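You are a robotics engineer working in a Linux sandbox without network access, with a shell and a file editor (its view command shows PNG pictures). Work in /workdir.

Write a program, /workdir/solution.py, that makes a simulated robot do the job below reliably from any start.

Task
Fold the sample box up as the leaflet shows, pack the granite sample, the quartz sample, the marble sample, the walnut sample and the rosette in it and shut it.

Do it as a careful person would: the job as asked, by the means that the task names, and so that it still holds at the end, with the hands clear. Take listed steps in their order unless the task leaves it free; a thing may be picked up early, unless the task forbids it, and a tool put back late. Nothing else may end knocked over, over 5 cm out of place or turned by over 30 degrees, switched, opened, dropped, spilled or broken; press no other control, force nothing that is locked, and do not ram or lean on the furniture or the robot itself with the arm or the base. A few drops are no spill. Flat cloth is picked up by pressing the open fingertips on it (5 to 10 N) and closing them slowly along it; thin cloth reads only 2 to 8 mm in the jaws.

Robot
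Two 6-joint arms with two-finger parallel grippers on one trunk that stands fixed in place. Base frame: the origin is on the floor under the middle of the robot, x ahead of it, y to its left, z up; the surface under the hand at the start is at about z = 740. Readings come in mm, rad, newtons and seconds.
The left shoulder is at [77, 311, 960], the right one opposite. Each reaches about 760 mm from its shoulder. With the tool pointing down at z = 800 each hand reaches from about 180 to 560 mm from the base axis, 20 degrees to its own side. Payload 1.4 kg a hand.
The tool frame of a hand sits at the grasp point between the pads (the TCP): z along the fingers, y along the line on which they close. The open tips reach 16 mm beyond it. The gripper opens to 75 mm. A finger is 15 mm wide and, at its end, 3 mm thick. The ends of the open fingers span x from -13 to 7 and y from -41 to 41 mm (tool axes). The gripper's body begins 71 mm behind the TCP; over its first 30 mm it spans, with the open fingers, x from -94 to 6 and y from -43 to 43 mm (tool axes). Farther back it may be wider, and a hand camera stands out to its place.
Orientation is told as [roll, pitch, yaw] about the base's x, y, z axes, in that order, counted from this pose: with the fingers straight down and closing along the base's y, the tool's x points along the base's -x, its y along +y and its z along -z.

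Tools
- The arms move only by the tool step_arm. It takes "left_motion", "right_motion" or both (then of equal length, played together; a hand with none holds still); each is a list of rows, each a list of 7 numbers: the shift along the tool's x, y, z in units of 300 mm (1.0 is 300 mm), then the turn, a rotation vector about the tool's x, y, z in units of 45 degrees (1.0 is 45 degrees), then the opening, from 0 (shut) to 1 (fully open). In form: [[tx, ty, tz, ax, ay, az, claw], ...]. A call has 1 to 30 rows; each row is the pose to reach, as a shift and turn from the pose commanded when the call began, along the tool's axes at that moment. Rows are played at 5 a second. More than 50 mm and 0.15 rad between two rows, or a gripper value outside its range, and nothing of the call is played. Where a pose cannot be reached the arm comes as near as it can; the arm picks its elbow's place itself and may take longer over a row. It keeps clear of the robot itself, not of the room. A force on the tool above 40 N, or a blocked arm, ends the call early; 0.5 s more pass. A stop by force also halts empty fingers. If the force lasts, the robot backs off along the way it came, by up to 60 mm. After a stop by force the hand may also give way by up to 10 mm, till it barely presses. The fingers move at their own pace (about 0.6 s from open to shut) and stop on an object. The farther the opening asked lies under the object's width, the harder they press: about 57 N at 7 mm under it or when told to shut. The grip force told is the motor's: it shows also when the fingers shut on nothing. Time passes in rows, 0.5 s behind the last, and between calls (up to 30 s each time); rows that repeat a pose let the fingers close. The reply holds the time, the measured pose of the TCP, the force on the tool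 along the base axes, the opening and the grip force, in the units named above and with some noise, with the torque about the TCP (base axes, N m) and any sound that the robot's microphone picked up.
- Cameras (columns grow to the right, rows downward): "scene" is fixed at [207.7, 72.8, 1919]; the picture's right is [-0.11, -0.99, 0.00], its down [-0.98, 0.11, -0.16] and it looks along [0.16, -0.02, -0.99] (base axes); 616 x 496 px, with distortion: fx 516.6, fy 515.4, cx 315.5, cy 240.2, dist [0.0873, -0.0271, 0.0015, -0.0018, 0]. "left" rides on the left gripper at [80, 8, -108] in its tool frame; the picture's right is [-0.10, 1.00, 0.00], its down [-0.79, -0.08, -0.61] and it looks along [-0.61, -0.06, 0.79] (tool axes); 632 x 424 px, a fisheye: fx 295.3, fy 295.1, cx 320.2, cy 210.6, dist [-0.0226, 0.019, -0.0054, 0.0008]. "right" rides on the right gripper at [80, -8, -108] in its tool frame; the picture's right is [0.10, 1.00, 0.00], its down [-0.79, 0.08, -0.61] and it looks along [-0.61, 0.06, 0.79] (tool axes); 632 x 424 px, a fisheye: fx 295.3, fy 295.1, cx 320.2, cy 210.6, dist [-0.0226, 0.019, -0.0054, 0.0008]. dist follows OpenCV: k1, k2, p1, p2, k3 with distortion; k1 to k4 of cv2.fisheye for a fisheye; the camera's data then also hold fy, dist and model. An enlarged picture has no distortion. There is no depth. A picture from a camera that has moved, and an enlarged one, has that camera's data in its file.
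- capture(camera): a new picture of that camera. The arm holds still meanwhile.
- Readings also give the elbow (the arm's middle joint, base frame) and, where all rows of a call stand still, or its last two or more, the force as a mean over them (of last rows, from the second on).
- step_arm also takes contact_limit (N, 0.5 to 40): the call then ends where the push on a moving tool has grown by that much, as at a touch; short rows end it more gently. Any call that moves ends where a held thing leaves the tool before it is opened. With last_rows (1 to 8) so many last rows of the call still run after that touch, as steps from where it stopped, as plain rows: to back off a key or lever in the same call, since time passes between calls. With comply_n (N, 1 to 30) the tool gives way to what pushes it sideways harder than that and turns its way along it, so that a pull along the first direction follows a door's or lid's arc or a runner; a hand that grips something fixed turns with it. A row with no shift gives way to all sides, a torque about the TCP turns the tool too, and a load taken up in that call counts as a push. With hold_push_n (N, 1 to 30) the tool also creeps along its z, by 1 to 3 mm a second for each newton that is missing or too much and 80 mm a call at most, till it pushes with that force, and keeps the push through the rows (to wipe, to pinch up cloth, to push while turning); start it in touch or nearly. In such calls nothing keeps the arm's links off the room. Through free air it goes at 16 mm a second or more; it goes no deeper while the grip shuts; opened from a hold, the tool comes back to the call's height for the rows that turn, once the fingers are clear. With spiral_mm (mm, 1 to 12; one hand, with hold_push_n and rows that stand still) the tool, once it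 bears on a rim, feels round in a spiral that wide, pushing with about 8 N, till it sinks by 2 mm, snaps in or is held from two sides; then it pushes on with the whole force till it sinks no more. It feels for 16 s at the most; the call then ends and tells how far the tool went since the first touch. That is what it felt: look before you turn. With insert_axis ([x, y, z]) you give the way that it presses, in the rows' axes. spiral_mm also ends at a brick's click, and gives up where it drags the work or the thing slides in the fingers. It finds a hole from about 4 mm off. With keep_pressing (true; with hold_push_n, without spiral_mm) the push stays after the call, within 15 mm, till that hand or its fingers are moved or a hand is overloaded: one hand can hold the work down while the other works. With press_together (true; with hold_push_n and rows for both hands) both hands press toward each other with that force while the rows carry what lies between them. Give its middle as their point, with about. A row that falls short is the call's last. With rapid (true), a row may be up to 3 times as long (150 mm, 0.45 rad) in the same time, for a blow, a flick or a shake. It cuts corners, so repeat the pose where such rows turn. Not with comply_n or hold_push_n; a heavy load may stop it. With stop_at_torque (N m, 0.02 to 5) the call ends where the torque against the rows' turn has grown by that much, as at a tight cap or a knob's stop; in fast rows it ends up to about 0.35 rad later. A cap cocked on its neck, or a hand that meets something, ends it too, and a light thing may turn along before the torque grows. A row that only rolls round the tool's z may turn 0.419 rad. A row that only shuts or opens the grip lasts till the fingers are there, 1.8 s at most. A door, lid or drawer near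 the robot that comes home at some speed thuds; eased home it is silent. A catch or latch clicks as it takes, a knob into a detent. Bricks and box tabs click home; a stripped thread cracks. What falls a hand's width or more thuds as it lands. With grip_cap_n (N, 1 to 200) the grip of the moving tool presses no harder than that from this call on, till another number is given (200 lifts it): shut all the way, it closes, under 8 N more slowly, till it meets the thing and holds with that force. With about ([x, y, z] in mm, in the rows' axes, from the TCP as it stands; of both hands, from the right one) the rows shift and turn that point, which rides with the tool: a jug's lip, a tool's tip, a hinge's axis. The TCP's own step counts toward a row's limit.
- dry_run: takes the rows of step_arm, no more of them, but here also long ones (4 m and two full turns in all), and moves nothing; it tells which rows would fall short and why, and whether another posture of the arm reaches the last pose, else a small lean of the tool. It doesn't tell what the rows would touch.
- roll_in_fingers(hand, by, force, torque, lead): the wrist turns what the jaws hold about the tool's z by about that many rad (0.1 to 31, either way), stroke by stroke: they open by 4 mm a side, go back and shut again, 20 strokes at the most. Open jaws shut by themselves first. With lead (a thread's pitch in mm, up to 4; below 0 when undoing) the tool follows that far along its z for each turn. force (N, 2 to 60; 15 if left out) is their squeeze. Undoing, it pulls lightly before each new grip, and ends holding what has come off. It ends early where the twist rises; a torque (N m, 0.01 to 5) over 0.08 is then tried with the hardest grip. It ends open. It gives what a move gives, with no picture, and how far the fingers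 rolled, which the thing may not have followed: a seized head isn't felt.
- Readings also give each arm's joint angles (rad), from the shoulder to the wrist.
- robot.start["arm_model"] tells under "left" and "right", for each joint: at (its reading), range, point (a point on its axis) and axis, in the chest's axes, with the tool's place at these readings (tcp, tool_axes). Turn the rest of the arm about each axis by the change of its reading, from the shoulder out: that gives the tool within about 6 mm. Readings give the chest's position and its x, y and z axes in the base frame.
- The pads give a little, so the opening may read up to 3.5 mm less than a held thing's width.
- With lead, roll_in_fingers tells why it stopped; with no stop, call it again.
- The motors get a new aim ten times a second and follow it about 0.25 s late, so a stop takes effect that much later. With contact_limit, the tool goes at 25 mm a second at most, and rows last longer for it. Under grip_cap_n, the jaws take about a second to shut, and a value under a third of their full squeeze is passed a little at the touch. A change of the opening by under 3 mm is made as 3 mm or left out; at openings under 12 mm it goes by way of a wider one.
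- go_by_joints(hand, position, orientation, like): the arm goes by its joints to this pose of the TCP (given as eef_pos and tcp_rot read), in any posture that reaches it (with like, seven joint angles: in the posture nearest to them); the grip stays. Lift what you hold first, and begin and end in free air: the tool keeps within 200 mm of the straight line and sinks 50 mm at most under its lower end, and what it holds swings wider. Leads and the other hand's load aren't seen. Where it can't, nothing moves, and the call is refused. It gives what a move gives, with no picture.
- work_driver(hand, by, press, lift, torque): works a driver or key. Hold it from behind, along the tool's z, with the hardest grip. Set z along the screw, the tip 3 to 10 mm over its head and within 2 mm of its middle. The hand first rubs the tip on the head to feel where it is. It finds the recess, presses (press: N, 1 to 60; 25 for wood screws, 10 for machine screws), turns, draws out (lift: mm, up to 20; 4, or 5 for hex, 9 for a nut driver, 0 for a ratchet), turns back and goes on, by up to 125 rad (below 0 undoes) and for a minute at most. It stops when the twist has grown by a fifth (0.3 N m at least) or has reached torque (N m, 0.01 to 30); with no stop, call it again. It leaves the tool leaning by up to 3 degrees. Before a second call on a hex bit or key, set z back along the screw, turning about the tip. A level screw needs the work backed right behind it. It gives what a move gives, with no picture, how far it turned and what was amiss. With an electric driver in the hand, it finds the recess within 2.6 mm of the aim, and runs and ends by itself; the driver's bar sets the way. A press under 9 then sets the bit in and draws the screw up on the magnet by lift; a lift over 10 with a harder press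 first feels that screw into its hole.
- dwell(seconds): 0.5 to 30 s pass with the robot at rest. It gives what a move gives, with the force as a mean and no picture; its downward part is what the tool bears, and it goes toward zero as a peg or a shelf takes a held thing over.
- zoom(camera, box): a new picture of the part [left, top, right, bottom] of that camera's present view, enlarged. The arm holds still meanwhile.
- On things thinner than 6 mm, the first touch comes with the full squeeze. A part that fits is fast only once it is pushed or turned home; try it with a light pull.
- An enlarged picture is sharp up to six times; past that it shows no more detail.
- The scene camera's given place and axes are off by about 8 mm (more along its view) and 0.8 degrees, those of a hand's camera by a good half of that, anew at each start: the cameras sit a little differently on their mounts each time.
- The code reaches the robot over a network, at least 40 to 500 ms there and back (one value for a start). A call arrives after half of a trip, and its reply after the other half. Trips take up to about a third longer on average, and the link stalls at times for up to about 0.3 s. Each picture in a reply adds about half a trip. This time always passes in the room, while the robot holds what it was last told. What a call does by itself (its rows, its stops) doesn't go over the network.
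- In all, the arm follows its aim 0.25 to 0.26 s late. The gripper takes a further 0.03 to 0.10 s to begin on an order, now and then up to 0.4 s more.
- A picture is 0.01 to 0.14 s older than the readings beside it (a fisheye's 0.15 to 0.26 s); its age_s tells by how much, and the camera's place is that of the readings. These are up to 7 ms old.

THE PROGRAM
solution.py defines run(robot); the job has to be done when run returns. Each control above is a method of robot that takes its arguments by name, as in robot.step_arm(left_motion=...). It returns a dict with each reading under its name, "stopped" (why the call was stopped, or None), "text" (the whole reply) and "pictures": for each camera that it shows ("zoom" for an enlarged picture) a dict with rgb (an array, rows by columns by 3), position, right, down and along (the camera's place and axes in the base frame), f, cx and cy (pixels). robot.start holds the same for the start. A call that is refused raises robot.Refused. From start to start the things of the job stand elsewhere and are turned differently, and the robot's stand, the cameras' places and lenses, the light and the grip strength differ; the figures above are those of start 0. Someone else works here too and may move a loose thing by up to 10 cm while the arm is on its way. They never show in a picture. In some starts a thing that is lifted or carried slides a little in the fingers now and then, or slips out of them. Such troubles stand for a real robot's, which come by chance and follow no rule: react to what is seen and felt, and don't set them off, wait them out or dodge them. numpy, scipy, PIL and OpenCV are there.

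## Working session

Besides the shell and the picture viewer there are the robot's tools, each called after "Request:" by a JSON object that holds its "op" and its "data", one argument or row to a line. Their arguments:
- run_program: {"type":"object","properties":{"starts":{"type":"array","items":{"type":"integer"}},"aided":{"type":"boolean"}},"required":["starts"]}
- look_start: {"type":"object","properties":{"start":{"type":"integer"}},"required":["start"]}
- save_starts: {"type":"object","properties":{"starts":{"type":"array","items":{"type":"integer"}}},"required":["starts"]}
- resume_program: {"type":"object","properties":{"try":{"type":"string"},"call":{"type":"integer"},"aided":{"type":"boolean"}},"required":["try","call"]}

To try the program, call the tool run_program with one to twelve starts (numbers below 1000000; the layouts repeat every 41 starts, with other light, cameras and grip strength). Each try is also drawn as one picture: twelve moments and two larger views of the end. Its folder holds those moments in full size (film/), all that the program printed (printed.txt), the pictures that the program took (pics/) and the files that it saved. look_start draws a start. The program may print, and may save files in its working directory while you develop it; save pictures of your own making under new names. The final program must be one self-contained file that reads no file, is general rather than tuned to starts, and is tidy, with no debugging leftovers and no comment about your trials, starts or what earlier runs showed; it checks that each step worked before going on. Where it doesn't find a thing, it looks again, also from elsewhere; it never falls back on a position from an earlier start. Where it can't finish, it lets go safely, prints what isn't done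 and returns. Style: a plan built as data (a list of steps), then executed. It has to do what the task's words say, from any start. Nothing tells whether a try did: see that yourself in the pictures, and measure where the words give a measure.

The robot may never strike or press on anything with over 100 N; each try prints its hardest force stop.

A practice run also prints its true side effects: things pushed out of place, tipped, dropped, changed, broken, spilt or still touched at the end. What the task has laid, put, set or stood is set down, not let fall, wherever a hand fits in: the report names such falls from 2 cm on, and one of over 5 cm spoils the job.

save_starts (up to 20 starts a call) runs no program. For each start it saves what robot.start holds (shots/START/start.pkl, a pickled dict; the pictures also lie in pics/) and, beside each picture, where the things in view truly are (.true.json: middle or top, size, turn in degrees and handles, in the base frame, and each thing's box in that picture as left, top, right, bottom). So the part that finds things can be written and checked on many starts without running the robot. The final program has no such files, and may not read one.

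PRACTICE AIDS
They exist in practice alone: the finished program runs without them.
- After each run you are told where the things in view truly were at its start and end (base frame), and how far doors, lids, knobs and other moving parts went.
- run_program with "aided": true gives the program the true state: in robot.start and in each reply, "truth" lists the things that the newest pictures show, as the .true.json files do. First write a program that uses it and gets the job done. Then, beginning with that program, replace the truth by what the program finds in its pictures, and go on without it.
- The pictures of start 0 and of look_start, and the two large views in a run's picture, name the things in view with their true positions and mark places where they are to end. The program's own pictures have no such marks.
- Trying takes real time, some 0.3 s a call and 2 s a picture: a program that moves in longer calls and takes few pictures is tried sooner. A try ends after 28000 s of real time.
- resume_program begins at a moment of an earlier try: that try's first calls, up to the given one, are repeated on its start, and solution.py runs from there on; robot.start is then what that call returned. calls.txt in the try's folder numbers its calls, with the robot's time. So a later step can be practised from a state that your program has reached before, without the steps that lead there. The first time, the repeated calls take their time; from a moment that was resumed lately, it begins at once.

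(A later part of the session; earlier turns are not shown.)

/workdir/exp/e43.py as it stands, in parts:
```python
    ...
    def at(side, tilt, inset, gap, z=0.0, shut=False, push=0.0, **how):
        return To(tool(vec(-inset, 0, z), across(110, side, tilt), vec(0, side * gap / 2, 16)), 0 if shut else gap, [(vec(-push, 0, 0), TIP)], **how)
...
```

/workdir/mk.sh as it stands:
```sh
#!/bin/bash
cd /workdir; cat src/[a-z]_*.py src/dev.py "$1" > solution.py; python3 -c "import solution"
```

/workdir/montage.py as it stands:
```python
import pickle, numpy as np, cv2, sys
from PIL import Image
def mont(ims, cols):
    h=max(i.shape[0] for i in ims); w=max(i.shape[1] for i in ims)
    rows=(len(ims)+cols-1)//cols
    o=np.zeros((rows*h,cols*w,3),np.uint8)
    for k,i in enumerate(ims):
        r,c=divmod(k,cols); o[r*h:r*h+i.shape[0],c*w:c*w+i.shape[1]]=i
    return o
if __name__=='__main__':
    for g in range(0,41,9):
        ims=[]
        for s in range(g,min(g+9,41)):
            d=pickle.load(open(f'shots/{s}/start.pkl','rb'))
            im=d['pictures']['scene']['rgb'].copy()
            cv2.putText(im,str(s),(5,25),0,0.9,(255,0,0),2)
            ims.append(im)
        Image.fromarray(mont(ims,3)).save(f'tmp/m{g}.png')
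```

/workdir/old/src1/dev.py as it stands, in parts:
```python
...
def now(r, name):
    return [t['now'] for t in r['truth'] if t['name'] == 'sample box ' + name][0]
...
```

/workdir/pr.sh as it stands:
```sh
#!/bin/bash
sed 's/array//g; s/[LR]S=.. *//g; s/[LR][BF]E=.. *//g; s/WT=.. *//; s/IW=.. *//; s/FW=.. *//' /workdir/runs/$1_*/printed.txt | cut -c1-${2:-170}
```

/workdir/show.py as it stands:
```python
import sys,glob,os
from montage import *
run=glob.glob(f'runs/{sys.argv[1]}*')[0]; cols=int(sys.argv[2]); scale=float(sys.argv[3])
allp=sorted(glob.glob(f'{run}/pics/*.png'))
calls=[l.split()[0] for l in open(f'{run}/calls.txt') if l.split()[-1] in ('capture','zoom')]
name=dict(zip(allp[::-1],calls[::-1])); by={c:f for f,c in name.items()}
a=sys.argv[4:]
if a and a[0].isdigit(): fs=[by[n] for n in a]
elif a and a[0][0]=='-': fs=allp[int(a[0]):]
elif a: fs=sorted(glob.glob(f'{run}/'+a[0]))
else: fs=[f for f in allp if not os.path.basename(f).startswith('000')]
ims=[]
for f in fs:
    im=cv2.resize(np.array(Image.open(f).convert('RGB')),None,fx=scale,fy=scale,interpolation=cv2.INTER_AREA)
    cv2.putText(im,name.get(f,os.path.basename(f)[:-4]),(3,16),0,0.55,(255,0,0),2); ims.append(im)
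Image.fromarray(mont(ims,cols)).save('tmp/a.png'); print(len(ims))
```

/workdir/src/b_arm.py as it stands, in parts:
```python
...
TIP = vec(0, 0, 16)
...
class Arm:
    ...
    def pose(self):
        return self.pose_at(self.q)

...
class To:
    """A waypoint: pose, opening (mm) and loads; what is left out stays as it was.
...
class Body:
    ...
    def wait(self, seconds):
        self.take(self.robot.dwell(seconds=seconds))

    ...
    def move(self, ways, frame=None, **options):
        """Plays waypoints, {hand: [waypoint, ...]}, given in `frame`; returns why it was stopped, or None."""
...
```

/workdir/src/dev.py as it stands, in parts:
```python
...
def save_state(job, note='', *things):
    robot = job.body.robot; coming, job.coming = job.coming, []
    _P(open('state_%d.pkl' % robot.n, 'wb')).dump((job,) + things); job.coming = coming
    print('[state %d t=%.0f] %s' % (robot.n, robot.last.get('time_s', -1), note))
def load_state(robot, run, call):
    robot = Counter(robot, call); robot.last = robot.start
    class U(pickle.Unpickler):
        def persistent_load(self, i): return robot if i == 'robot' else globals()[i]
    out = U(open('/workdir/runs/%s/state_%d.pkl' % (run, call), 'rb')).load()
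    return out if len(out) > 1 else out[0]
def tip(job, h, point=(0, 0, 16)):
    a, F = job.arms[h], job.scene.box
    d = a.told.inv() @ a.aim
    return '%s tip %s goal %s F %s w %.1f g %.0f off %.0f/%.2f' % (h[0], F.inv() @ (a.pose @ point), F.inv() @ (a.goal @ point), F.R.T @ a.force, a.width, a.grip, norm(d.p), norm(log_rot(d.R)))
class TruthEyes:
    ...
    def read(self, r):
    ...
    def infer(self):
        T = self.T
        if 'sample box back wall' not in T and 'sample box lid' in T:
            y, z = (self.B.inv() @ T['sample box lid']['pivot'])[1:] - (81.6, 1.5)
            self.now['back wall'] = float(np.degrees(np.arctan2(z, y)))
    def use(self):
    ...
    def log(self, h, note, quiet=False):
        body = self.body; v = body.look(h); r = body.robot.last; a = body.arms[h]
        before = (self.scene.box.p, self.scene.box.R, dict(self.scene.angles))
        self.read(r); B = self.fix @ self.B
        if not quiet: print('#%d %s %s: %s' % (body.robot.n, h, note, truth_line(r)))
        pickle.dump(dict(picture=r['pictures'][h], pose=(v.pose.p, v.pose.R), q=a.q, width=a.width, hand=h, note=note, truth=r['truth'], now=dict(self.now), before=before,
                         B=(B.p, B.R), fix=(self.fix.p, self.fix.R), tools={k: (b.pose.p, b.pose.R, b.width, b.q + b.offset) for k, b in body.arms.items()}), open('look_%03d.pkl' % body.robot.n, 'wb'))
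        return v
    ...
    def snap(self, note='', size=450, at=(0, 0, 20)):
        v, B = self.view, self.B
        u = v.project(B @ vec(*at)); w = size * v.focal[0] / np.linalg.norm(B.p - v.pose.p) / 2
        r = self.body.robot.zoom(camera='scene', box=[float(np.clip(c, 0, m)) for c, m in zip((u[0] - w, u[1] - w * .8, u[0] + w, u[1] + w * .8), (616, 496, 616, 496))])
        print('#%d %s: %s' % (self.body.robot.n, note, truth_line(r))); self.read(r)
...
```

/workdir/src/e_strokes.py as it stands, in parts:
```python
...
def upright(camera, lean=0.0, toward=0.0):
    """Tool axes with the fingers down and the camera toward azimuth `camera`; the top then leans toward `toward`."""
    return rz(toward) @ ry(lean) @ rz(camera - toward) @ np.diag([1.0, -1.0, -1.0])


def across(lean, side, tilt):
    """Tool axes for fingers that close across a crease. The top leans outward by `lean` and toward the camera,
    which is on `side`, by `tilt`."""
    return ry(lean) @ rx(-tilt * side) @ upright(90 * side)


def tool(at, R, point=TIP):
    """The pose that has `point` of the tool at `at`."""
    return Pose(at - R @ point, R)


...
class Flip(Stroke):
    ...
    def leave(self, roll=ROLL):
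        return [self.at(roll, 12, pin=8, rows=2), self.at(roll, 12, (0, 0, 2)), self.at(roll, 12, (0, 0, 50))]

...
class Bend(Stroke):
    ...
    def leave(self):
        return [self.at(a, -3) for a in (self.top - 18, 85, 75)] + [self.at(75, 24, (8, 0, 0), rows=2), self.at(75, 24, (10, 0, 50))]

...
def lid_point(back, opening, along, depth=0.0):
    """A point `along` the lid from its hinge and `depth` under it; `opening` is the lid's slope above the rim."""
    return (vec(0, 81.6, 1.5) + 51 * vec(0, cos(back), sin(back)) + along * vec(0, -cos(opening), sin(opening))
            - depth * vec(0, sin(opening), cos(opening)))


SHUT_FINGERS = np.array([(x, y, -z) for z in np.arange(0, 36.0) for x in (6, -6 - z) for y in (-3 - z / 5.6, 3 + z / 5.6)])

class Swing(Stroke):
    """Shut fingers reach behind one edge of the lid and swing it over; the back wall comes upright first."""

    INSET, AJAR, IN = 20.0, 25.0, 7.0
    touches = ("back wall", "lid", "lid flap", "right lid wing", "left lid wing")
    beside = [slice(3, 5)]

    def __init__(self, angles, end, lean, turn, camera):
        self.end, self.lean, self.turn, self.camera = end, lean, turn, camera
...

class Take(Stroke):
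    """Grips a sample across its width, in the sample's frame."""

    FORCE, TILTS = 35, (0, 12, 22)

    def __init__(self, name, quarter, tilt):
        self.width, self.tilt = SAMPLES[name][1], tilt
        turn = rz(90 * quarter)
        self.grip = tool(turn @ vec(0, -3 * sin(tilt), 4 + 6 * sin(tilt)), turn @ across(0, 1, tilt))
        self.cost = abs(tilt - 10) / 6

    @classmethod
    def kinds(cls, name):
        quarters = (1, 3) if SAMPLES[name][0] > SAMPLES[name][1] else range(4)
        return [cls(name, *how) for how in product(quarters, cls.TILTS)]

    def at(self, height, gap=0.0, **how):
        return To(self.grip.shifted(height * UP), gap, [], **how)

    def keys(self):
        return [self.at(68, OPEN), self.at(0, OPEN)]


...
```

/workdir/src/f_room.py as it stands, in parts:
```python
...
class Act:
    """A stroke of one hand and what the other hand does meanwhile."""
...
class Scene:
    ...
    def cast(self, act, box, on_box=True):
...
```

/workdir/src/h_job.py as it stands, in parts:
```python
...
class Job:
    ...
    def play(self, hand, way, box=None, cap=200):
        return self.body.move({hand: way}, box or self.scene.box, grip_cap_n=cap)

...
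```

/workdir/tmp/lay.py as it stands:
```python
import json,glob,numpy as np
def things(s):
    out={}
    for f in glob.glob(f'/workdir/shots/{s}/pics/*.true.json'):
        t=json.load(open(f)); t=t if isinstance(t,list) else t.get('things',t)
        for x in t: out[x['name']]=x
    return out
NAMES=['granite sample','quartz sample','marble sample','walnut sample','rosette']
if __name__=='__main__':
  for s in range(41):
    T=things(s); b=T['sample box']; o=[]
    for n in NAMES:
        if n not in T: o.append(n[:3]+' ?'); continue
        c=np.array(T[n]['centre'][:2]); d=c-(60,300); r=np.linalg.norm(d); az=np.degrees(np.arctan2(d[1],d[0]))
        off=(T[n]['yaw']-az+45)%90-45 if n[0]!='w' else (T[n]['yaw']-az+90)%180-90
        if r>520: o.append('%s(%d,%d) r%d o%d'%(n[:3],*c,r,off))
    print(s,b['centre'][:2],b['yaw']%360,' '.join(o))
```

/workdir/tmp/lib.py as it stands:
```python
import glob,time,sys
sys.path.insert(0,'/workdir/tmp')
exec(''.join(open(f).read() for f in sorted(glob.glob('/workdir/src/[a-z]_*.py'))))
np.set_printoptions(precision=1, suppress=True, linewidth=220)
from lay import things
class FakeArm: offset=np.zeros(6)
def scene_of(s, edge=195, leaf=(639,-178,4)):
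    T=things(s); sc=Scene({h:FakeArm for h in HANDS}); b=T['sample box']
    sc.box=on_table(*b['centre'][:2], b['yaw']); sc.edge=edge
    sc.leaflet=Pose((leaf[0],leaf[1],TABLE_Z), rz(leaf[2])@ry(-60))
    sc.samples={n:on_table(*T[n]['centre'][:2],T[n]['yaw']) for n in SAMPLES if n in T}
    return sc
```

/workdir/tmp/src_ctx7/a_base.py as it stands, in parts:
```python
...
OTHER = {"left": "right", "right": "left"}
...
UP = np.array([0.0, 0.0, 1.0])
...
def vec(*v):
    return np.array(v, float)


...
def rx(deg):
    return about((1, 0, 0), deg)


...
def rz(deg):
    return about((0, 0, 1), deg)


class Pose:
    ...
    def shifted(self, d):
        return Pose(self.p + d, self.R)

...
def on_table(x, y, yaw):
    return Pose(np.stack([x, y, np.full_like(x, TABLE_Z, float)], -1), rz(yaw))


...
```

Request:
{"op": "resume_program", "data": {
  "try": "078_start39",
  "call": 614,
  "aided": true
}}

```text
start 39: the program ran to its end; ended at 1354 s after 46 calls; force stops 0; side effects: none; picture: runs/079_start39/film.png
truly, at the start (base frame, mm): sample box middle [420.0, -113.0, 741.0], turned -165.0 degrees; granite sample middle [377.0, 186.0, 750.0], turned 70.0 degrees; sample box inside top [420.0, -114.0, 743.0], turned -165.0 degrees; quartz sample middle [477.0, 130.0, 750.0], turned -102.0 degrees; marble sample middle [259.0, 308.0, 750.0], turned 135.0 degrees; walnut sample middle [607.0, 226.0, 749.0], turned -94.0 degrees; rosette middle [506.0, 245.0, 750.0], turned -142.0 degrees; sample box right front ear middle [275.0, -39.0, 741.0], turned to -0.0 degrees (shut 90.0, open 0.0); sample box inner wall middle [378.0, 47.0, 741.0], turned to -0.0 degrees (shut 90.0, open 0.0); sample box right side middle [301.0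, -143.0, 741.0], turned to 0.0 degrees (shut 90.0, open 0.0); sample box front wall middle [393.0, -9.0, 741.0], turned to -0.0 degrees (shut 90.0, open 0.0); sample box wall top middle [386.0, 19.0, 741.0], turned to -0.0 degrees (shut 90.0, open 0.0); sample box left front ear middle [511.0, 22.0, 741.0], turned to -0.0 degrees (shut 90.0, open 0.0); sample box right back ear middle [328.0, -246.0, 741.0], turned to 0.0 degrees (shut 90.0, open 0.0); sample box back wall middle [447.0, -216.0, 741.0], turned to -0.0 degrees (shut 90.0, open 0.0); sample box left side middle [538.0, -82.0, 741.0], turned to 0.0 degrees (shut 90.0, open 0.0)
truly, at the end (base frame, mm): sample box middle [349.0, -21.0, 741.0], turned -102.0 degrees; granite sample middle [394.0, 28.0, 753.0], turned -12.0 degrees; sample box inside top [351.0, -21.0, 743.0], turned -102.0 degrees; quartz sample middle [382.0, -31.0, 753.0], turned -102.0 degrees; marble sample middle [370.0, -86.0, 753.0], turned -12.0 degrees; walnut sample middle [332.0, 27.0, 752.0], turned -102.0 degrees; rosette middle [313.0, -57.0, 753.0], turned -102.0 degrees; sample box right lid wing middle [381.0, -120.0, 850.0], turned to 94.2 degrees (shut 90.0, open 0.0); sample box wall top middle [272.0, -5.0, 793.0], turned to 81.2 degrees (shut 90.0, open 0.0); sample box front wall middle [269.0, -4.0, 767.0], turned to 89.5 degrees (shut 90.0, open 0.0); sample box inner wall middle [276.0, -6.0, 768.0], turned to 97.9 degrees (shut 90.0, open 0.0); sample box right side middle [330.0, -116.0, 767.0], turned to 89.1 degrees (shut 90.0, open 0.0); sample box lid flap middle [366.0, -24.0, 934.0], turned to 35.1 degrees (shut 90.0, open 0.0); sample box lid middle [418.0, -35.0, 855.0], turned to 53.8 degrees (shut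 90.0, open 0.0); sample box right back ear middle [413.0, -104.0, 767.0], turned to 87.6 degrees (shut 90.0, open 0.0); sample box right front ear middle [259.0, -71.0, 767.0], turned to 89.6 degrees (shut 90.0, open 0.0)
truly, parts that move: sample box right front ear turns from 90 (shut) to 0 (open) degrees: -0 at the start, -0 to 89.6 on the way, 89.6 at the end; sample box inner wall turns from 90 (shut) to 0 (open) degrees: -0 at the start, -0 to 97.9 on the way, 97.9 at the end; sample box right side turns from 90 (shut) to 0 (open) degrees: 0 at the start, 0 to 89.1 on the way, 89.1 at the end; sample box front wall turns from 90 (shut) to 0 (open) degrees: -0 at the start, -0 to 89.5 on the way, 89.5 at the end; sample box wall top turns from 90 (shut) to 0 (open) degrees: -0 at the start, -0 to 81.3 on the way, 81.2 at the end; sample box left front ear turns from 90 (shut) to 0 (open) degrees: -0 at the start, -0 to 89.6 on the way, 89.6 at the end; sample box right back ear turns from 90 (shut) to 0 (open) degrees: 0 at the start, 0 to 90 on the way, 87.6 at the end; sample box back wall turns from 90 (shut) to 0 (open) degrees: -0 at the start, -0 to 90.5 on the way, 90.4 at the end
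D=73 RBE=90
      BW 90 op 16 r tip [74.1  5.8 76.8] goal [72.4  5.9 79. ] F [1.  1.1 4.2] w | l tip [-40.5 -75.   57.3] goal [-35.  -63.1  63.9] F [-1.8 - 
#643 lower: box [349, -21, 741] y258 t0 RW=94 FLAP=88 WT=81 LFE=90 IW=98 FW=90 RS=89 LID=74 RBE=90
      BW 90 op 16 r tip [74.4  6.3 76.3] goal [72.4  4.2 73.2] F [2.8 1.6 9.1] w | l tip [-40.5 -74.9  57.3] goal [-35.  -63.1  63.9] F [-2.1 - 
#645 lower: box [349, -21, 741] y258 t0 RW=94 FLAP=84 WT=81 LFE=90 IW=98 FW=90 RS=89 LID=78 RBE=89
      BW 87 op 15 r tip [74.1  9.2 75.5] goal [72.4  2.6 65.9] F [ 4.  -0.2 12.6 | l tip [-40.4 -74.8  57.4] goal [-35.  -63.1  63.9] F [-1.2 - 
#647 poker off: box [349, -21, 741] y258 t0 RW=94 RS=89 FLAP=66 LID=81 WT=81 RBE=90 RFE=90 FW=90 LFE=90
      BW 90 op 9 r tip [75.   4.5 65.6] goal [72.4  2.6 65.9] F [1.3 1.6 4.4] w | l tip [ -35.9 -116.   108.9] goal [ -35.1 -108.1  109.9] F [ 
[state 647 t=-1] in
#649 press 4: box [349, -21, 741] y258 t0 RW=94 RS=89 LID=86 FLAP=38 RBE=90 WT=81 RFE=90 FW=90 LFE=90
      BW 90 op 4 r tip [75.4  3.5 57.4] goal [72.4  1.6 55.5] F [ 2.3 -0.2  9.2 | l tip [ -35.6 -115.4  110.2] goal [ -35.1 -108.1  109.9] F [ 
#651 press 8: box [349, -21, 741] y258 t0 RW=94 RS=89 LID=86 FLAP=32 RBE=90 WT=81 RFE=90 FW=90 LFE=90
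      BW 90 op 3 r tip [75.7  3.4 55.8] goal [72.4  1.6 55.5] F [ 1.6  0.8 11.8 | l tip [ -35.6 -115.4  110.2] goal [ -35.1 -108.1  109.9] F [ 
#653 press 14: box [349, -21, 741] y258 t0 RW=94 RS=89 FLAP=12 LID=88 RBE=90 WT=81 RFE=90 FW=90 LFE=90
      BW 90 op 2 r tip [76.3  3.1 53.4] goal [72.4  1.6 55.5] F [ 2.   0.1 15.7 | l tip [ -35.6 -115.4  110.3] goal [ -35.1 -108.1  109.9] F [ 
#654 left pressed: box [349, -21, 741] y258 t0 RW=94 RS=89 FLAP=12 LID=88 RBE=90 WT=81 RFE=90 FW=90 IW=98
[state 654 t=-1] pressed
#656 left: box [349, -21, 741] y258 t0 RW=94 WT=81 FW=90 IW=98 RS=89 FLAP=35 LID=54 RBE=88 RFE=90
      BW 63 op 63 r tip [120.   10.  123.6] goal [117.4   9.9 125.5] F [ 0.4 -4. | l tip [ -35.6 -115.5  110.3] goal [ -35.1 -108.1  109.9] F [ 
#658 later: box [349, -21, 741] y258 t0 RW=94 WT=81 FW=90 IW=98 RS=89 FLAP=35 LID=54 RBE=88 RFE=90
      BW 63 op 63 r tip [119.8  11.  124.5] goal [117.4   9.9 125.5] F [-0.3 -0. | l tip [ -35.6 -115.5  110.3] goal [ -35.1 -108.1  109.9] F [ 
#659 left after: box [349, -21, 741] y258 t0 RW=94 WT=81 FW=90 IW=98 RS=89 FLAP=35 LID=54 RBE=88 RFE=90
#660 right after: box [349, -21, 741] y258 t0 RW=94 WT=81 FW=90 IW=98 RS=89 FLAP=35 LID=54 RBE=88 RFE=90
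[state 660 t=-1] end
```

```bash
cd /workdir && ./pr.sh 079 190 | head -18; python3 show.py 079 5 0.5 -20
```

```text
#620 V: box [346, -23, 741] y261 t0 FLAP=91 LID=68 RW=94 LW=96 BW=42 
      BW 42 op 70 r tip [  1.5  59.3 170.4] goal [  0.   59.3 170.6] F [-0.5 -2. | l tip [-476.7 -182.1  207.2] goal [-476.8 -181.9  204. ] F [ 
  <621 step_arm of 7 rows: stopped in row 1 (right hand): the held thing left the tool; the commanded  | >
#623 squeezed: box [346, -23, 741] y261 t0 FLAP=72 LID=70 RW=94 LW=96 BW=44 
      BW 44 op 67 r tip [ -0.   61.2 178.8] goal [ -0.   61.1 178.9] F [-0.2  0. | l tip [-476.7 -182.1  207.3] goal [-476.7 -182.1  207.3] F [ 
#624 right sq: box [346, -23, 741] y261 t0 FLAP=72 LID=70 RW=94 LW=96 BW=44 
0.0
#627 released: box [345, -23, 741] y261 t0 FLAP=71 LID=47 RW=94 LW=96 BW=60 
      BW 60 op 73 r tip [ -0.2  39.1 234.4] goal [  0.   38.9 239.4] F [ 0.2 -0. | l tip [-476.7 -182.1  207.3] goal [-476.7 -182.1  207.3] F [ 
#628 right flap: box [345, -23, 741] y261 t0 FLAP=71 LID=47 RW=94 LW=96 BW=60 
[state 628 t=-1] flap
#634 ajar: box [345, -23, 741] y261 t0 RW=94 LID=67 FLAP=71 BW=90 
      BW 90 op 22 r tip [76.   6.5 86. ] goal [72.4 11.4 91.2] F [0.4 1.6 0.8] w | l tip [-477.1 -180.4  207.2] goal [-477.1 -180.4  207.3] F [ 
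[state 637 t=1330] ajar
#639 poked: box [348, -21, 741] y259 t0 RW=94 FLAP=90 LID=68 LW=96
      BW 89 op 23 r tip [74.3  8.5 86.3] goal [72.4 11.4 91.2] F [1.  1.7 1.2] w | l tip [-40.1 -74.9  57.2] goal [-35.  -63.1  63.9] F [-3.2 - 
#641 lower: box [349, -21, 741] y258 t0 RW=94 FLAP=89 LID=73 
      BW 90 op 16 r tip [74.1  5.8 76.8] goal [72.4  5.9 79. ] F [1.  1.1 4.2] w | l tip [-40.5 -75.   57.3] goal [-35.  -63.1  63.9] F [-1.8 - 
20
```

```bash
cd /workdir
cat > exp/e44.py <<'E'
class Tuck: pass
def run(robot):
    job, h, s, p = load_state(robot, '078_start39', 586)
    sc = job.scene; job.body.heard = ''; o = OTHER[h]
    def N(text):
        job.eyes.snap(text, 330, (0, 0, 60)); job.eyes.infer(); a = job.eyes.now
        print('      op %.0f' % (180 - a['back wall'] - a['lid']), tip(job, 'right')[:62], '|', tip(job, 'left')[:60], job.body.heard)
    def S(opening, along, press, pull=0.0):
        to = s.at(opening, press=press, speed=30)
        to.pose = to.pose.shifted(lid_point(90, opening, along) - lid_point(90, opening, 80))
        to.loads.append((vec(0, -pull, 0), TIP))
        return to
    job.play(h, [S(26, 40, 3.3), To(rows=2)]); N('near hinge')
    p.along = 0
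    job.play(o, [p.at(-100, speed=100), To(rows=2)]); N('front')
    lead = 0
    for k in range(5):
        job.body.move({h: [S(24, 40, 3.3, 1.8), To(rows=2)], o: [p.at(-65 + lead, 66, push=2.5), To(rows=2)]}, sc.box); N('poke')
        if job.eyes.now['lid flap'] > 103: break
        lead += 5
    for a in (17, 12, 8):
        job.play(h, [S(a, 40, 4.2, 1.8), To(rows=2)]); N('lower %d' % a)
    job.body.move({h: [S(8, 40, 4.2), To(rows=2)], o: p.leave()}, sc.box); N('poker off')
    save_state(job, 'in', h, s, p)
    for f in (6, 12, 20):
        job.play(h, [S(0, 60, f), To(rows=4)]); N('press %d' % f)
    save_state(job, 'pressed', h, s, p)
    job.play(h, [S(0, 60, 0)] + s.leave()); N('left'); job.body.wait(8); N('later')
    job.eyes.log('left', 'after'); job.eyes.log('right', 'after'); job.eyes.use()
    save_state(job, 'end')
E
./mk.sh exp/e44.py
```

```text
(no output)
```

Request:
{"op": "resume_program", "data": {
  "try": "078_start39",
  "call": 586,
  "aided": true
}}

```text
start 39: the program ran to its end; ended at 1301 s after 34 calls; force stops 0; side effects: none; picture: runs/080_start39/film.png
truly, at the start (base frame, mm): sample box middle [420.0, -113.0, 741.0], turned -165.0 degrees; granite sample middle [377.0, 186.0, 750.0], turned 70.0 degrees; sample box inside top [420.0, -114.0, 743.0], turned -165.0 degrees; quartz sample middle [477.0, 130.0, 750.0], turned -102.0 degrees; marble sample middle [259.0, 308.0, 750.0], turned 135.0 degrees; walnut sample middle [607.0, 226.0, 749.0], turned -94.0 degrees; rosette middle [506.0, 245.0, 750.0], turned -142.0 degrees; sample box right front ear middle [275.0, -39.0, 741.0], turned to -0.0 degrees (shut 90.0, open 0.0); sample box inner wall middle [378.0, 47.0, 741.0],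 turned to -0.0 degrees (shut 90.0, open 0.0); sample box right side middle [301.0, -143.0, 741.0], turned to 0.0 degrees (shut 90.0, open 0.0); sample box front wall middle [393.0, -9.0, 741.0], turned to -0.0 degrees (shut 90.0, open 0.0); sample box wall top middle [386.0, 19.0, 741.0], turned to -0.0 degrees (shut 90.0, open 0.0); sample box left front ear middle [511.0, 22.0, 741.0], turned to -0.0 degrees (shut 90.0, open 0.0); sample box right back ear middle [328.0, -246.0, 741.0], turned to 0.0 degrees (shut 90.0, open 0.0); sample box back wall middle [447.0, -216.0, 741.0], turned to -0.0 degrees (shut 90.0, open 0.0); sample box left side middle [538.0, -82.0, 741.0], turned to 0.0 degrees (shut 90.0, open 0.0)
truly, at the end (base frame, mm): sample box middle [356.0, -26.0, 741.0], turned -100.0 degrees; granite sample middle [397.0, 24.0, 753.0], turned -10.0 degrees; sample box inside top [357.0, -26.0, 743.0], turned -100.0 degrees; quartz sample middle [386.0, -36.0, 753.0], turned -100.0 degrees; marble sample middle [376.0, -90.0, 753.0], turned -11.0 degrees; walnut sample middle [335.0, 22.0, 752.0], turned -101.0 degrees; rosette middle [318.0, -62.0, 753.0], turned -101.0 degrees; sample box wall top middle [278.0, -13.0, 793.0], turned to 80.5 degrees (shut 90.0, open 0.0); sample box front wall middle [275.0, -12.0, 767.0], turned to 89.5 degrees (shut 90.0, open 0.0); sample box right lid wing middle [389.0, -124.0, 849.0], turned to 94.4 degrees (shut 90.0, open 0.0); sample box inner wall middle [282.0, -13.0, 769.0], turned to 98.6 degrees (shut 90.0, open 0.0); sample box right front ear middle [267.0, -79.0, 767.0], turned to 89.6 degrees (shut 90.0, open 0.0); sample box right side middle [339.0, -122.0, 767.0], turned to 89.1 degrees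 (shut 90.0, open 0.0); sample box lid flap middle [370.0, -29.0, 933.0], turned to 34.0 degrees (shut 90.0, open 0.0); sample box lid middle [424.0, -38.0, 855.0], turned to 54.4 degrees (shut 90.0, open 0.0); sample box right back ear middle [422.0, -107.0, 767.0], turned to 87.6 degrees (shut 90.0, open 0.0)
truly, parts that move: sample box right front ear turns from 90 (shut) to 0 (open) degrees: -0 at the start, -0 to 89.6 on the way, 89.6 at the end; sample box inner wall turns from 90 (shut) to 0 (open) degrees: -0 at the start, -0 to 98.6 on the way, 98.6 at the end; sample box right side turns from 90 (shut) to 0 (open) degrees: 0 at the start, 0 to 89.1 on the way, 89.1 at the end; sample box front wall turns from 90 (shut) to 0 (open) degrees: -0 at the start, -0 to 89.5 on the way, 89.5 at the end; sample box wall top turns from 90 (shut) to 0 (open) degrees: -0 at the start, -0 to 81.3 on the way, 80.5 at the end; sample box left front ear turns from 90 (shut) to 0 (open) degrees: -0 at the start, -0 to 89.6 on the way, 89.6 at the end; sample box right back ear turns from 90 (shut) to 0 (open) degrees: 0 at the start, 0 to 90.9 on the way, 87.6 at the end; sample box back wall turns from 90 (shut) to 0 (open) degrees: -0 at the start, -0 to 90.5 on the way, 90.3 at the end
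 RW=94 IW=99 FW=90 RS=89 RBE=90 RFE=90 LID=81
      op 10 r tip [76.4 28.5 64.3] goal [72.4 44.6 68.4] F [-0.5  1.9  2.9 | l tip [ -4.1 -63.3  72. ] goal [ -0.1 -48.   66. ] F [-1.6 - 
#604 lower 12: box [356, -26, 741] y260 t0 FLAP=61 WT=80 RW=94 RS=89 IW=99 FW=90 RBE=90 RFE=90 LID=83
      op 8 r tip [76.2 28.4 61.2] goal [72.4 43.3 64.7] F [0.2 0.4 4.4] w | l tip [ -3.  -61.6  71.6] goal [ -0.1 -48.   66. ] F [-2.5 - 
#606 lower 8: box [356, -26, 741] y260 t0 WT=80 FLAP=53 RW=94 RS=89 IW=99 FW=90 RBE=90 RFE=90 LID=84
      op 6 r tip [76.6 27.6 59. ] goal [72.4 42.5 61.7] F [0.1 2.5 4.2] w | l tip [ -2.  -58.1  71.7] goal [ -0.1 -48.   66. ] F [-1.9 - 
  <607 step_arm of 8 rows: None | left hand out of reach, approached as far as the arm can: row 6 (row 6: the arm would meet>
#608 poker off: box [356, -26, 741] y260 t0 RW=94 FLAP=49 WT=80 RS=89 FW=90 IW=99 RBE=90 LID=85 RFE=90
      op 5 r tip [77.4 29.  58.2] goal [72.4 42.5 61.7] F [ 0.1 -0.4  3.5 | l tip [  -0.5 -103.1   65.2] goal [  -0.1 -108.   110. ] F [ 
[state 608 t=-1] in
#610 press 6: box [356, -26, 741] y260 t0 RW=94 FLAP=45 WT=80 RS=89 FW=90 IW=99 RBE=91 LID=85 RFE=90
      op 5 r tip [76.8 27.  57.3] goal [72.4 21.6 55.5] F [0.1 1.8 6.7] w | l tip [  -0.6 -103.1   65.1] goal [  -0.1 -108.   110. ] F [ 
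#612 press 12: box [356, -26, 741] y260 t0 RW=94 FLAP=35 WT=80 RS=89 FW=90 IW=99 RBE=91 LID=86 RFE=90
      op 4 r tip [77.4 27.2 55.1] goal [72.4 21.6 55.5] F [ 0.5  2.1 12.2 | l tip [  -0.6 -103.1   65.2] goal [  -0.1 -108.   110. ] F [ 
#614 press 20: box [356, -26, 741] y260 t0 FLAP=12 RW=94 WT=80 RS=89 FW=90 IW=99 RBE=90 LID=88 RFE=90
      op 2 r tip [77.8 26.8 52.1] goal [72.4 21.6 55.5] F [ 1.5  0.3 18.3 | l tip [  -0.6 -103.2   65.2] goal [  -0.1 -108.   110. ] F [ 
[state 614 t=-1] pressed
#616 left: box [356, -26, 741] y260 t0 WT=80 FW=90 RW=94 IW=99 RFE=90 RS=89 FLAP=34 LID=54 RBE=88
      op 63 r tip [118.2   9.8 123.8] goal [117.4   9.9 125.4] F [-1.1 -1. | l tip [  -0.7 -103.2   65.2] goal [  -0.1 -108.   110. ] F [ 
#618 later: box [356, -26, 741] y260 t0 WT=80 FW=90 RW=94 IW=99 RFE=90 RS=89 FLAP=34 LID=54 RBE=88
      op 63 r tip [118.2  10.2 123.9] goal [117.4   9.9 125.4] F [ 0.1 -0. | l tip [  -0.6 -103.4   65.3] goal [  -0.1 -108.   110. ] F [ 
#619 left after: box [356, -26, 741] y260 t0 WT=80 FW=90 RW=94 IW=99 RFE=90 RS=89 FLAP=34 LID=54 RBE=88
#620 right after: box [356, -26, 741] y260 t0 WT=80 FW=90 RW=94 IW=99 RFE=90 RS=89 FLAP=34 LID=54 RBE=88
[state 620 t=-1] end
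```

```bash
cd /workdir && ./pr.sh 080 190 | head -16; python3 show.py 080 5 0.5 -15
```

```text
#588 near hinge: box [343, -26, 741] y263 t0 RW=94 FLAP=70 LID=72 BW=90 
      op 18 r tip [77.6 32.7 70.2] goal [72.4 47.9 74.6] F [ 0.2 -1.6  2.1 | l tip [ -31.7 -127.6  128.5] goal [ -35.1 -128.1  125. ] F [ 
#590 front: box [343, -26, 741] y263 t0 FLAP=70 RW=94 LID=72
      op 19 r tip [77.6 32.8 70.2] goal [72.4 47.9 74.6] F [-1.  -0.8  1.8 | l tip [  -1.  -101.3   64.8] goal [  -0.1 -103.    64. ] F [ 
#592 poke: box [353, -26, 741] y261 t0 FLAP=74 RW=94 LID=78
      op 12 r tip [76.7 29.7 66.8] goal [72.4 47.1 73.3] F [-0.1  1.1  1.3 | l tip [ -4.  -68.   71.7] goal [ -0.1 -68.   66. ] F [-3.  - 
#594 poke: box [356, -26, 741] y260 t0 FLAP=72 RW=94 LID=79
      op 12 r tip [76.6 29.6 66.8] goal [72.4 47.1 73.3] F [-1.2  1.1  1.2 | l tip [ -4.4 -64.3  72. ] goal [ -0.1 -63.   66. ] F [-2.4 - 
  <595 step_arm of 3 rows: None | left hand out of reach, approached as far as the arm can: row 1 (row 1: the arm would meet>
#596 poke: box [356, -26, 741] y260 t0 FLAP=72 RW=94 LID=79
      op 12 r tip [76.6 29.6 66.7] goal [72.4 47.1 73.3] F [-1.1  1.9  1.  | l tip [ -4.4 -64.2  72. ] goal [ -0.1 -58.   66. ] F [-2.6 - 
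  <597 step_arm of 3 rows: None | left hand out of reach, approached as far as the arm can: row 1 (row 1: the arm would meet>
#598 poke: box [356, -26, 741] y260 t0 FLAP=72 RW=94 LID=79
      op 12 r tip [76.7 29.5 66.7] goal [72.4 47.1 73.3] F [0.8 3.1 1.6] w | l tip [ -4.3 -64.2  72. ] goal [ -0.1 -53.   66. ] F [-2.4 - 
  <599 step_arm of 3 rows: None | left hand out of reach, approached as far as the arm can: row 1 (row 1: the arm would meet>
#600 poke: box [356, -26, 741] y260 t0 FLAP=72 RW=94 LID=79
15
```

```bash
cd /workdir && python3 - <<'E'
s=open('src/e_strokes.py').read()
a=s.index('class Swing(Stroke):'); b=s.index('class Take(Stroke):')
new='''def back_wall_at(angles, opening):
    """A push on the lid brings the back wall upright before the lid's own crease gives."""
    return min(angles["back wall"] + 0.9 * (180 - angles["back wall"] - angles["lid"] - opening), 90)


class Swing(Stroke):
    """Shut fingers reach behind one edge of the lid and swing it over till it is ajar."""

    INSET, AJAR = 20.0, 23.0
    touches = ("back wall", "lid", "lid flap", "right lid wing", "left lid wing")

    def __init__(self, angles, end, lean, turn, camera):
        self.angles, self.end, self.lean, self.turn, self.camera = dict(angles), end, lean, turn, camera
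        self.start = 180 - angles["back wall"] - angles["lid"]
        self.cost = abs(lean - 45) / 4 + abs(turn) / 8

    @classmethod
    def kinds(cls, angles):
        return [cls(angles, *how) for how in product((1, -1), (35, 45, 55), (-30, -15, 0, 15), (-90, -135, 180))]

    def at(self, opening, clear=0.0, away=(0, 0, 0), press=0.0, speed=100, **how):
        toward = 90 - self.end * (90 - self.turn)
        R = upright(toward + self.end * self.camera, np.interp(opening, (40, 100), (30, self.lean)), toward)
        normal, fingers = rx(-opening) @ UP, SHUT_FINGERS @ R.T
        sunk = (fingers @ normal)[fingers[:, 0] * self.end < self.INSET + 1.5].min()
        place = lid_point(back_wall_at(self.angles, opening), opening, np.interp(opening, (80, 135), (80, 55)), sunk - 1.5 - clear)
        return To(tool(place + (vec(92.4 - self.INSET, 0, 0) + away) * (self.end, 1, 1), R), 0, [(-press * normal, TIP)], speed, **how)

    def fork(self):
        return [self.at(self.start, 12, (35, 0, 0), speed=150), self.at(self.start, 12)]

    def bend(self):
        return [self.at(a, press=np.interp(a, (30, 130), (1.2, 0))) for a in np.linspace(self.start, self.AJAR, 10)]

    def leave(self):
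        return [self.at(45), self.at(65), self.at(80, 6), self.at(80, 10, (60, 0, 30))]

    def keys(self):
        return [self.at(self.start, 12, (55, -15, 45)), self.fork()[-1], self.at(80), self.at(self.AJAR), self.leave()[-1]]


class Lower(Stroke):
    """One fingertip lowers the lid; the other stands behind the back wall, so that the box cannot slide away."""

    GAP, AJAR = 70.0, 26.0
    touches = ("back wall", "lid")
    moves, beside = {"back wall": 90, "lid": 90 - AJAR}, [slice(2, 4)]

    def __init__(self, angles, along, side, tilt):
        self.angles, self.along, self.side, self.tilt = dict(angles), along, side, tilt
        self.start = max(180 - angles["back wall"] - angles["lid"], self.AJAR)
        self.front, self.back = (vec(6 * np.sign(tilt), k * side * self.GAP / 2, 16) for k in (-1, 1))
        self.cost = abs(along) / 15 + abs(tilt) / 5

    @classmethod
    def kinds(cls, angles):
        return [cls(angles, *how) for how in product((-40, 0, 40), (1, -1), (-20, 0, 20, 35))]

    def at(self, opening, clear=0.0, height=0.0, press=1.5, backing=0.0, speed=60, **how):
        R = rz(90) @ across(min(opening, self.AJAR) + 14, self.side, self.tilt)
        place = lid_point(back_wall_at(self.angles, opening), opening, 65, -1.5 - clear) + vec(self.along, 0, height)
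        loads = [(rx(-opening) @ UP * -press, self.front), (vec(0, -backing, 0), self.back)]
        return To(tool(place, R, self.front), self.GAP, loads, speed, **how)

    def land(self):
        way = np.linspace(self.start, self.AJAR, 6)
        return [self.at(self.start, 20, press=0, speed=150)] + [self.at(a, press=np.interp(a, (30, 80), (1.5, 0))) for a in way]

    def leave(self):
        return [self.at(0, 4, press=0), self.at(30, 4, press=0), self.at(self.start, 20, press=0, speed=100), self.keys()[0]]

    def keys(self):
        return [self.at(self.start, 25, 45, 0, speed=150), self.at(self.start), self.at(self.AJAR, backing=2), self.at(0, press=8)]


class Poke(Stroke):
    """Shut fingertips push the flap in over the front wall."""

    IN = -61.0
    touches = ("lid", "lid flap")

    def __init__(self, along, side, lean, tilt):
        self.along, self.R = along, rz(-90) @ across(lean, side, tilt)
        self.cost = abs(along) / 15 + abs(lean - 20) / 4 + abs(tilt) / 6

    @classmethod
    def kinds(cls):
        return [cls(*how) for how in product((-35, 0, 35), (1, -1), (12, 20, 30), (-15, 0, 15, 30))]

    def at(self, y, z=65.0, push=0.0, speed=40, **how):
        return To(tool(vec(self.along, y - 3, z), self.R), 0, [(vec(0, push, 0), TIP)], speed, **how)

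    def leave(self):
        return [self.at(-90), self.at(-105, 110, speed=150)]

    def keys(self):
        return [self.at(-118, 125), self.at(-104), self.at(self.IN, push=4)]


'''
open('src/e_strokes.py','w').write(s[:a]+new+s[b:])
E
cat > tmp/t13.py <<'E'
exec(open('/workdir/tmp/lib.py').read())
sc=scene_of(39); sc.samples={}
A0={'right side':89,'left side':89,'front wall':90,'wall top':82,'inner wall':98,'back wall':44,'lid':-1,'lid flap':70,'right lid wing':92,'left lid wing':92,
 'right front ear':90,'left front ear':90,'right back ear':80,'left back ear':80}
sc.angles.update(A0); A1={**sc.angles,'back wall':60,'lid':46}
a0=Act(sc.angles,Swing.kinds(sc.angles)); a1=Act(A1,Lower.kinds(A1),Poke.kinds())
for yaw in (150,165,180,195,210,225,240,260):
    print(yaw,' | '.join(' '.join('%3.0f/%3.0f'%(max(sc.cast(a0,B).room,-9),max(sc.cast(a1,B).room,-9)) for x in (340,380,420,460) for B in [on_table(x,y,yaw)]) for y in (-60,0,60)))
E
time python3 tmp/t13.py
```

```text
150  -9/ -9  -9/ -9  -9/ -9  -9/ -9 |  -9/ -9  -9/ -9  -9/ -9  -9/ -9 |   3/ -9  -9/ -9  -9/ -9  -9/ -9
165  -9/ -9  -9/ -9  -9/ -9  -9/ -9 |  -9/ -9  -9/ -9  -9/ -9   5/ -9 |  -9/ -9  -9/ -9  -9/ -9   5/ -9
180  -9/ -9  -9/ -9   7/ -9  24/ -9 |  -9/ -9  -9/ -9  -9/ -9  25/ -9 |  -9/ -9  -9/ -9   7/ -9  25/ -9
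195  -9/ -9  12/ -9  25/ -9  25/ -9 |  -9/ -9   4/ -9  25/ -9  25/ -9 |  -9/ -9  10/ -9  25/ -9  25/ -9
210   9/ -9  25/ -9  25/ -9  25/ -9 |   4/ -9  25/ -9  25/ -9  25/ -9 |   4/ -9  24/ -9  25/ -9  25/ -9
225  25/ -9  25/ -9  25/ -9  25/ -9 |  16/ -9  25/ -9  25/ -9  25/ -9 |  10/ -9  25/ -9  25/ -9  25/ -9
240  25/ -9  25/ -9  25/ -9  25/ -9 |  24/ -9  25/ -9  25/ -9  25/ -9 |  25/ -9  25/ -9  25/ -9  25/ -9
260  25/ -9  25/ -9  25/ -9  10/ -9 |  25/ -9  25/ -9  25/ -9   6/ -9 |  25/ -9  25/ -9  25/ -9   3/ -9
real	0m4.635s
user	0m4.493s
sys	0m0.105s
```

```bash
cd /workdir && wc -l src/*.py && cat tmp/t13.py && cat tmp/lib.py
```

```text
  198 src/a_base.py
  173 src/b_arm.py
  103 src/c_box.py
  119 src/d_view.py
  147 src/dev.py
  565 src/e_strokes.py
  252 src/f_room.py
    5 src/g_eyes.py
  349 src/h_job.py
 1911 total
exec(open('/workdir/tmp/lib.py').read())
sc=scene_of(39); sc.samples={}
A0={'right side':89,'left side':89,'front wall':90,'wall top':82,'inner wall':98,'back wall':44,'lid':-1,'lid flap':70,'right lid wing':92,'left lid wing':92,
 'right front ear':90,'left front ear':90,'right back ear':80,'left back ear':80}
sc.angles.update(A0); A1={**sc.angles,'back wall':60,'lid':46}
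a0=Act(sc.angles,Swing.kinds(sc.angles)); a1=Act(A1,Lower.kinds(A1),Poke.kinds())
for yaw in (150,165,180,195,210,225,240,260):
    print(yaw,' | '.join(' '.join('%3.0f/%3.0f'%(max(sc.cast(a0,B).room,-9),max(sc.cast(a1,B).room,-9)) for x in (340,380,420,460) for B in [on_table(x,y,yaw)]) for y in (-60,0,60)))
import glob,time,sys
sys.path.insert(0,'/workdir/tmp')
exec(''.join(open(f).read() for f in sorted(glob.glob('/workdir/src/[a-z]_*.py'))))
np.set_printoptions(precision=1, suppress=True, linewidth=220)
from lay import things
class FakeArm: offset=np.zeros(6)
def scene_of(s, edge=195, leaf=(639,-178,4)):
    T=things(s); sc=Scene({h:FakeArm for h in HANDS}); b=T['sample box']
    sc.box=on_table(*b['centre'][:2], b['yaw']); sc.edge=edge
    sc.leaflet=Pose((leaf[0],leaf[1],TABLE_Z), rz(leaf[2])@ry(-60))
    sc.samples={n:on_table(*T[n]['centre'][:2],T[n]['yaw']) for n in SAMPLES if n in T}
    return sc
```

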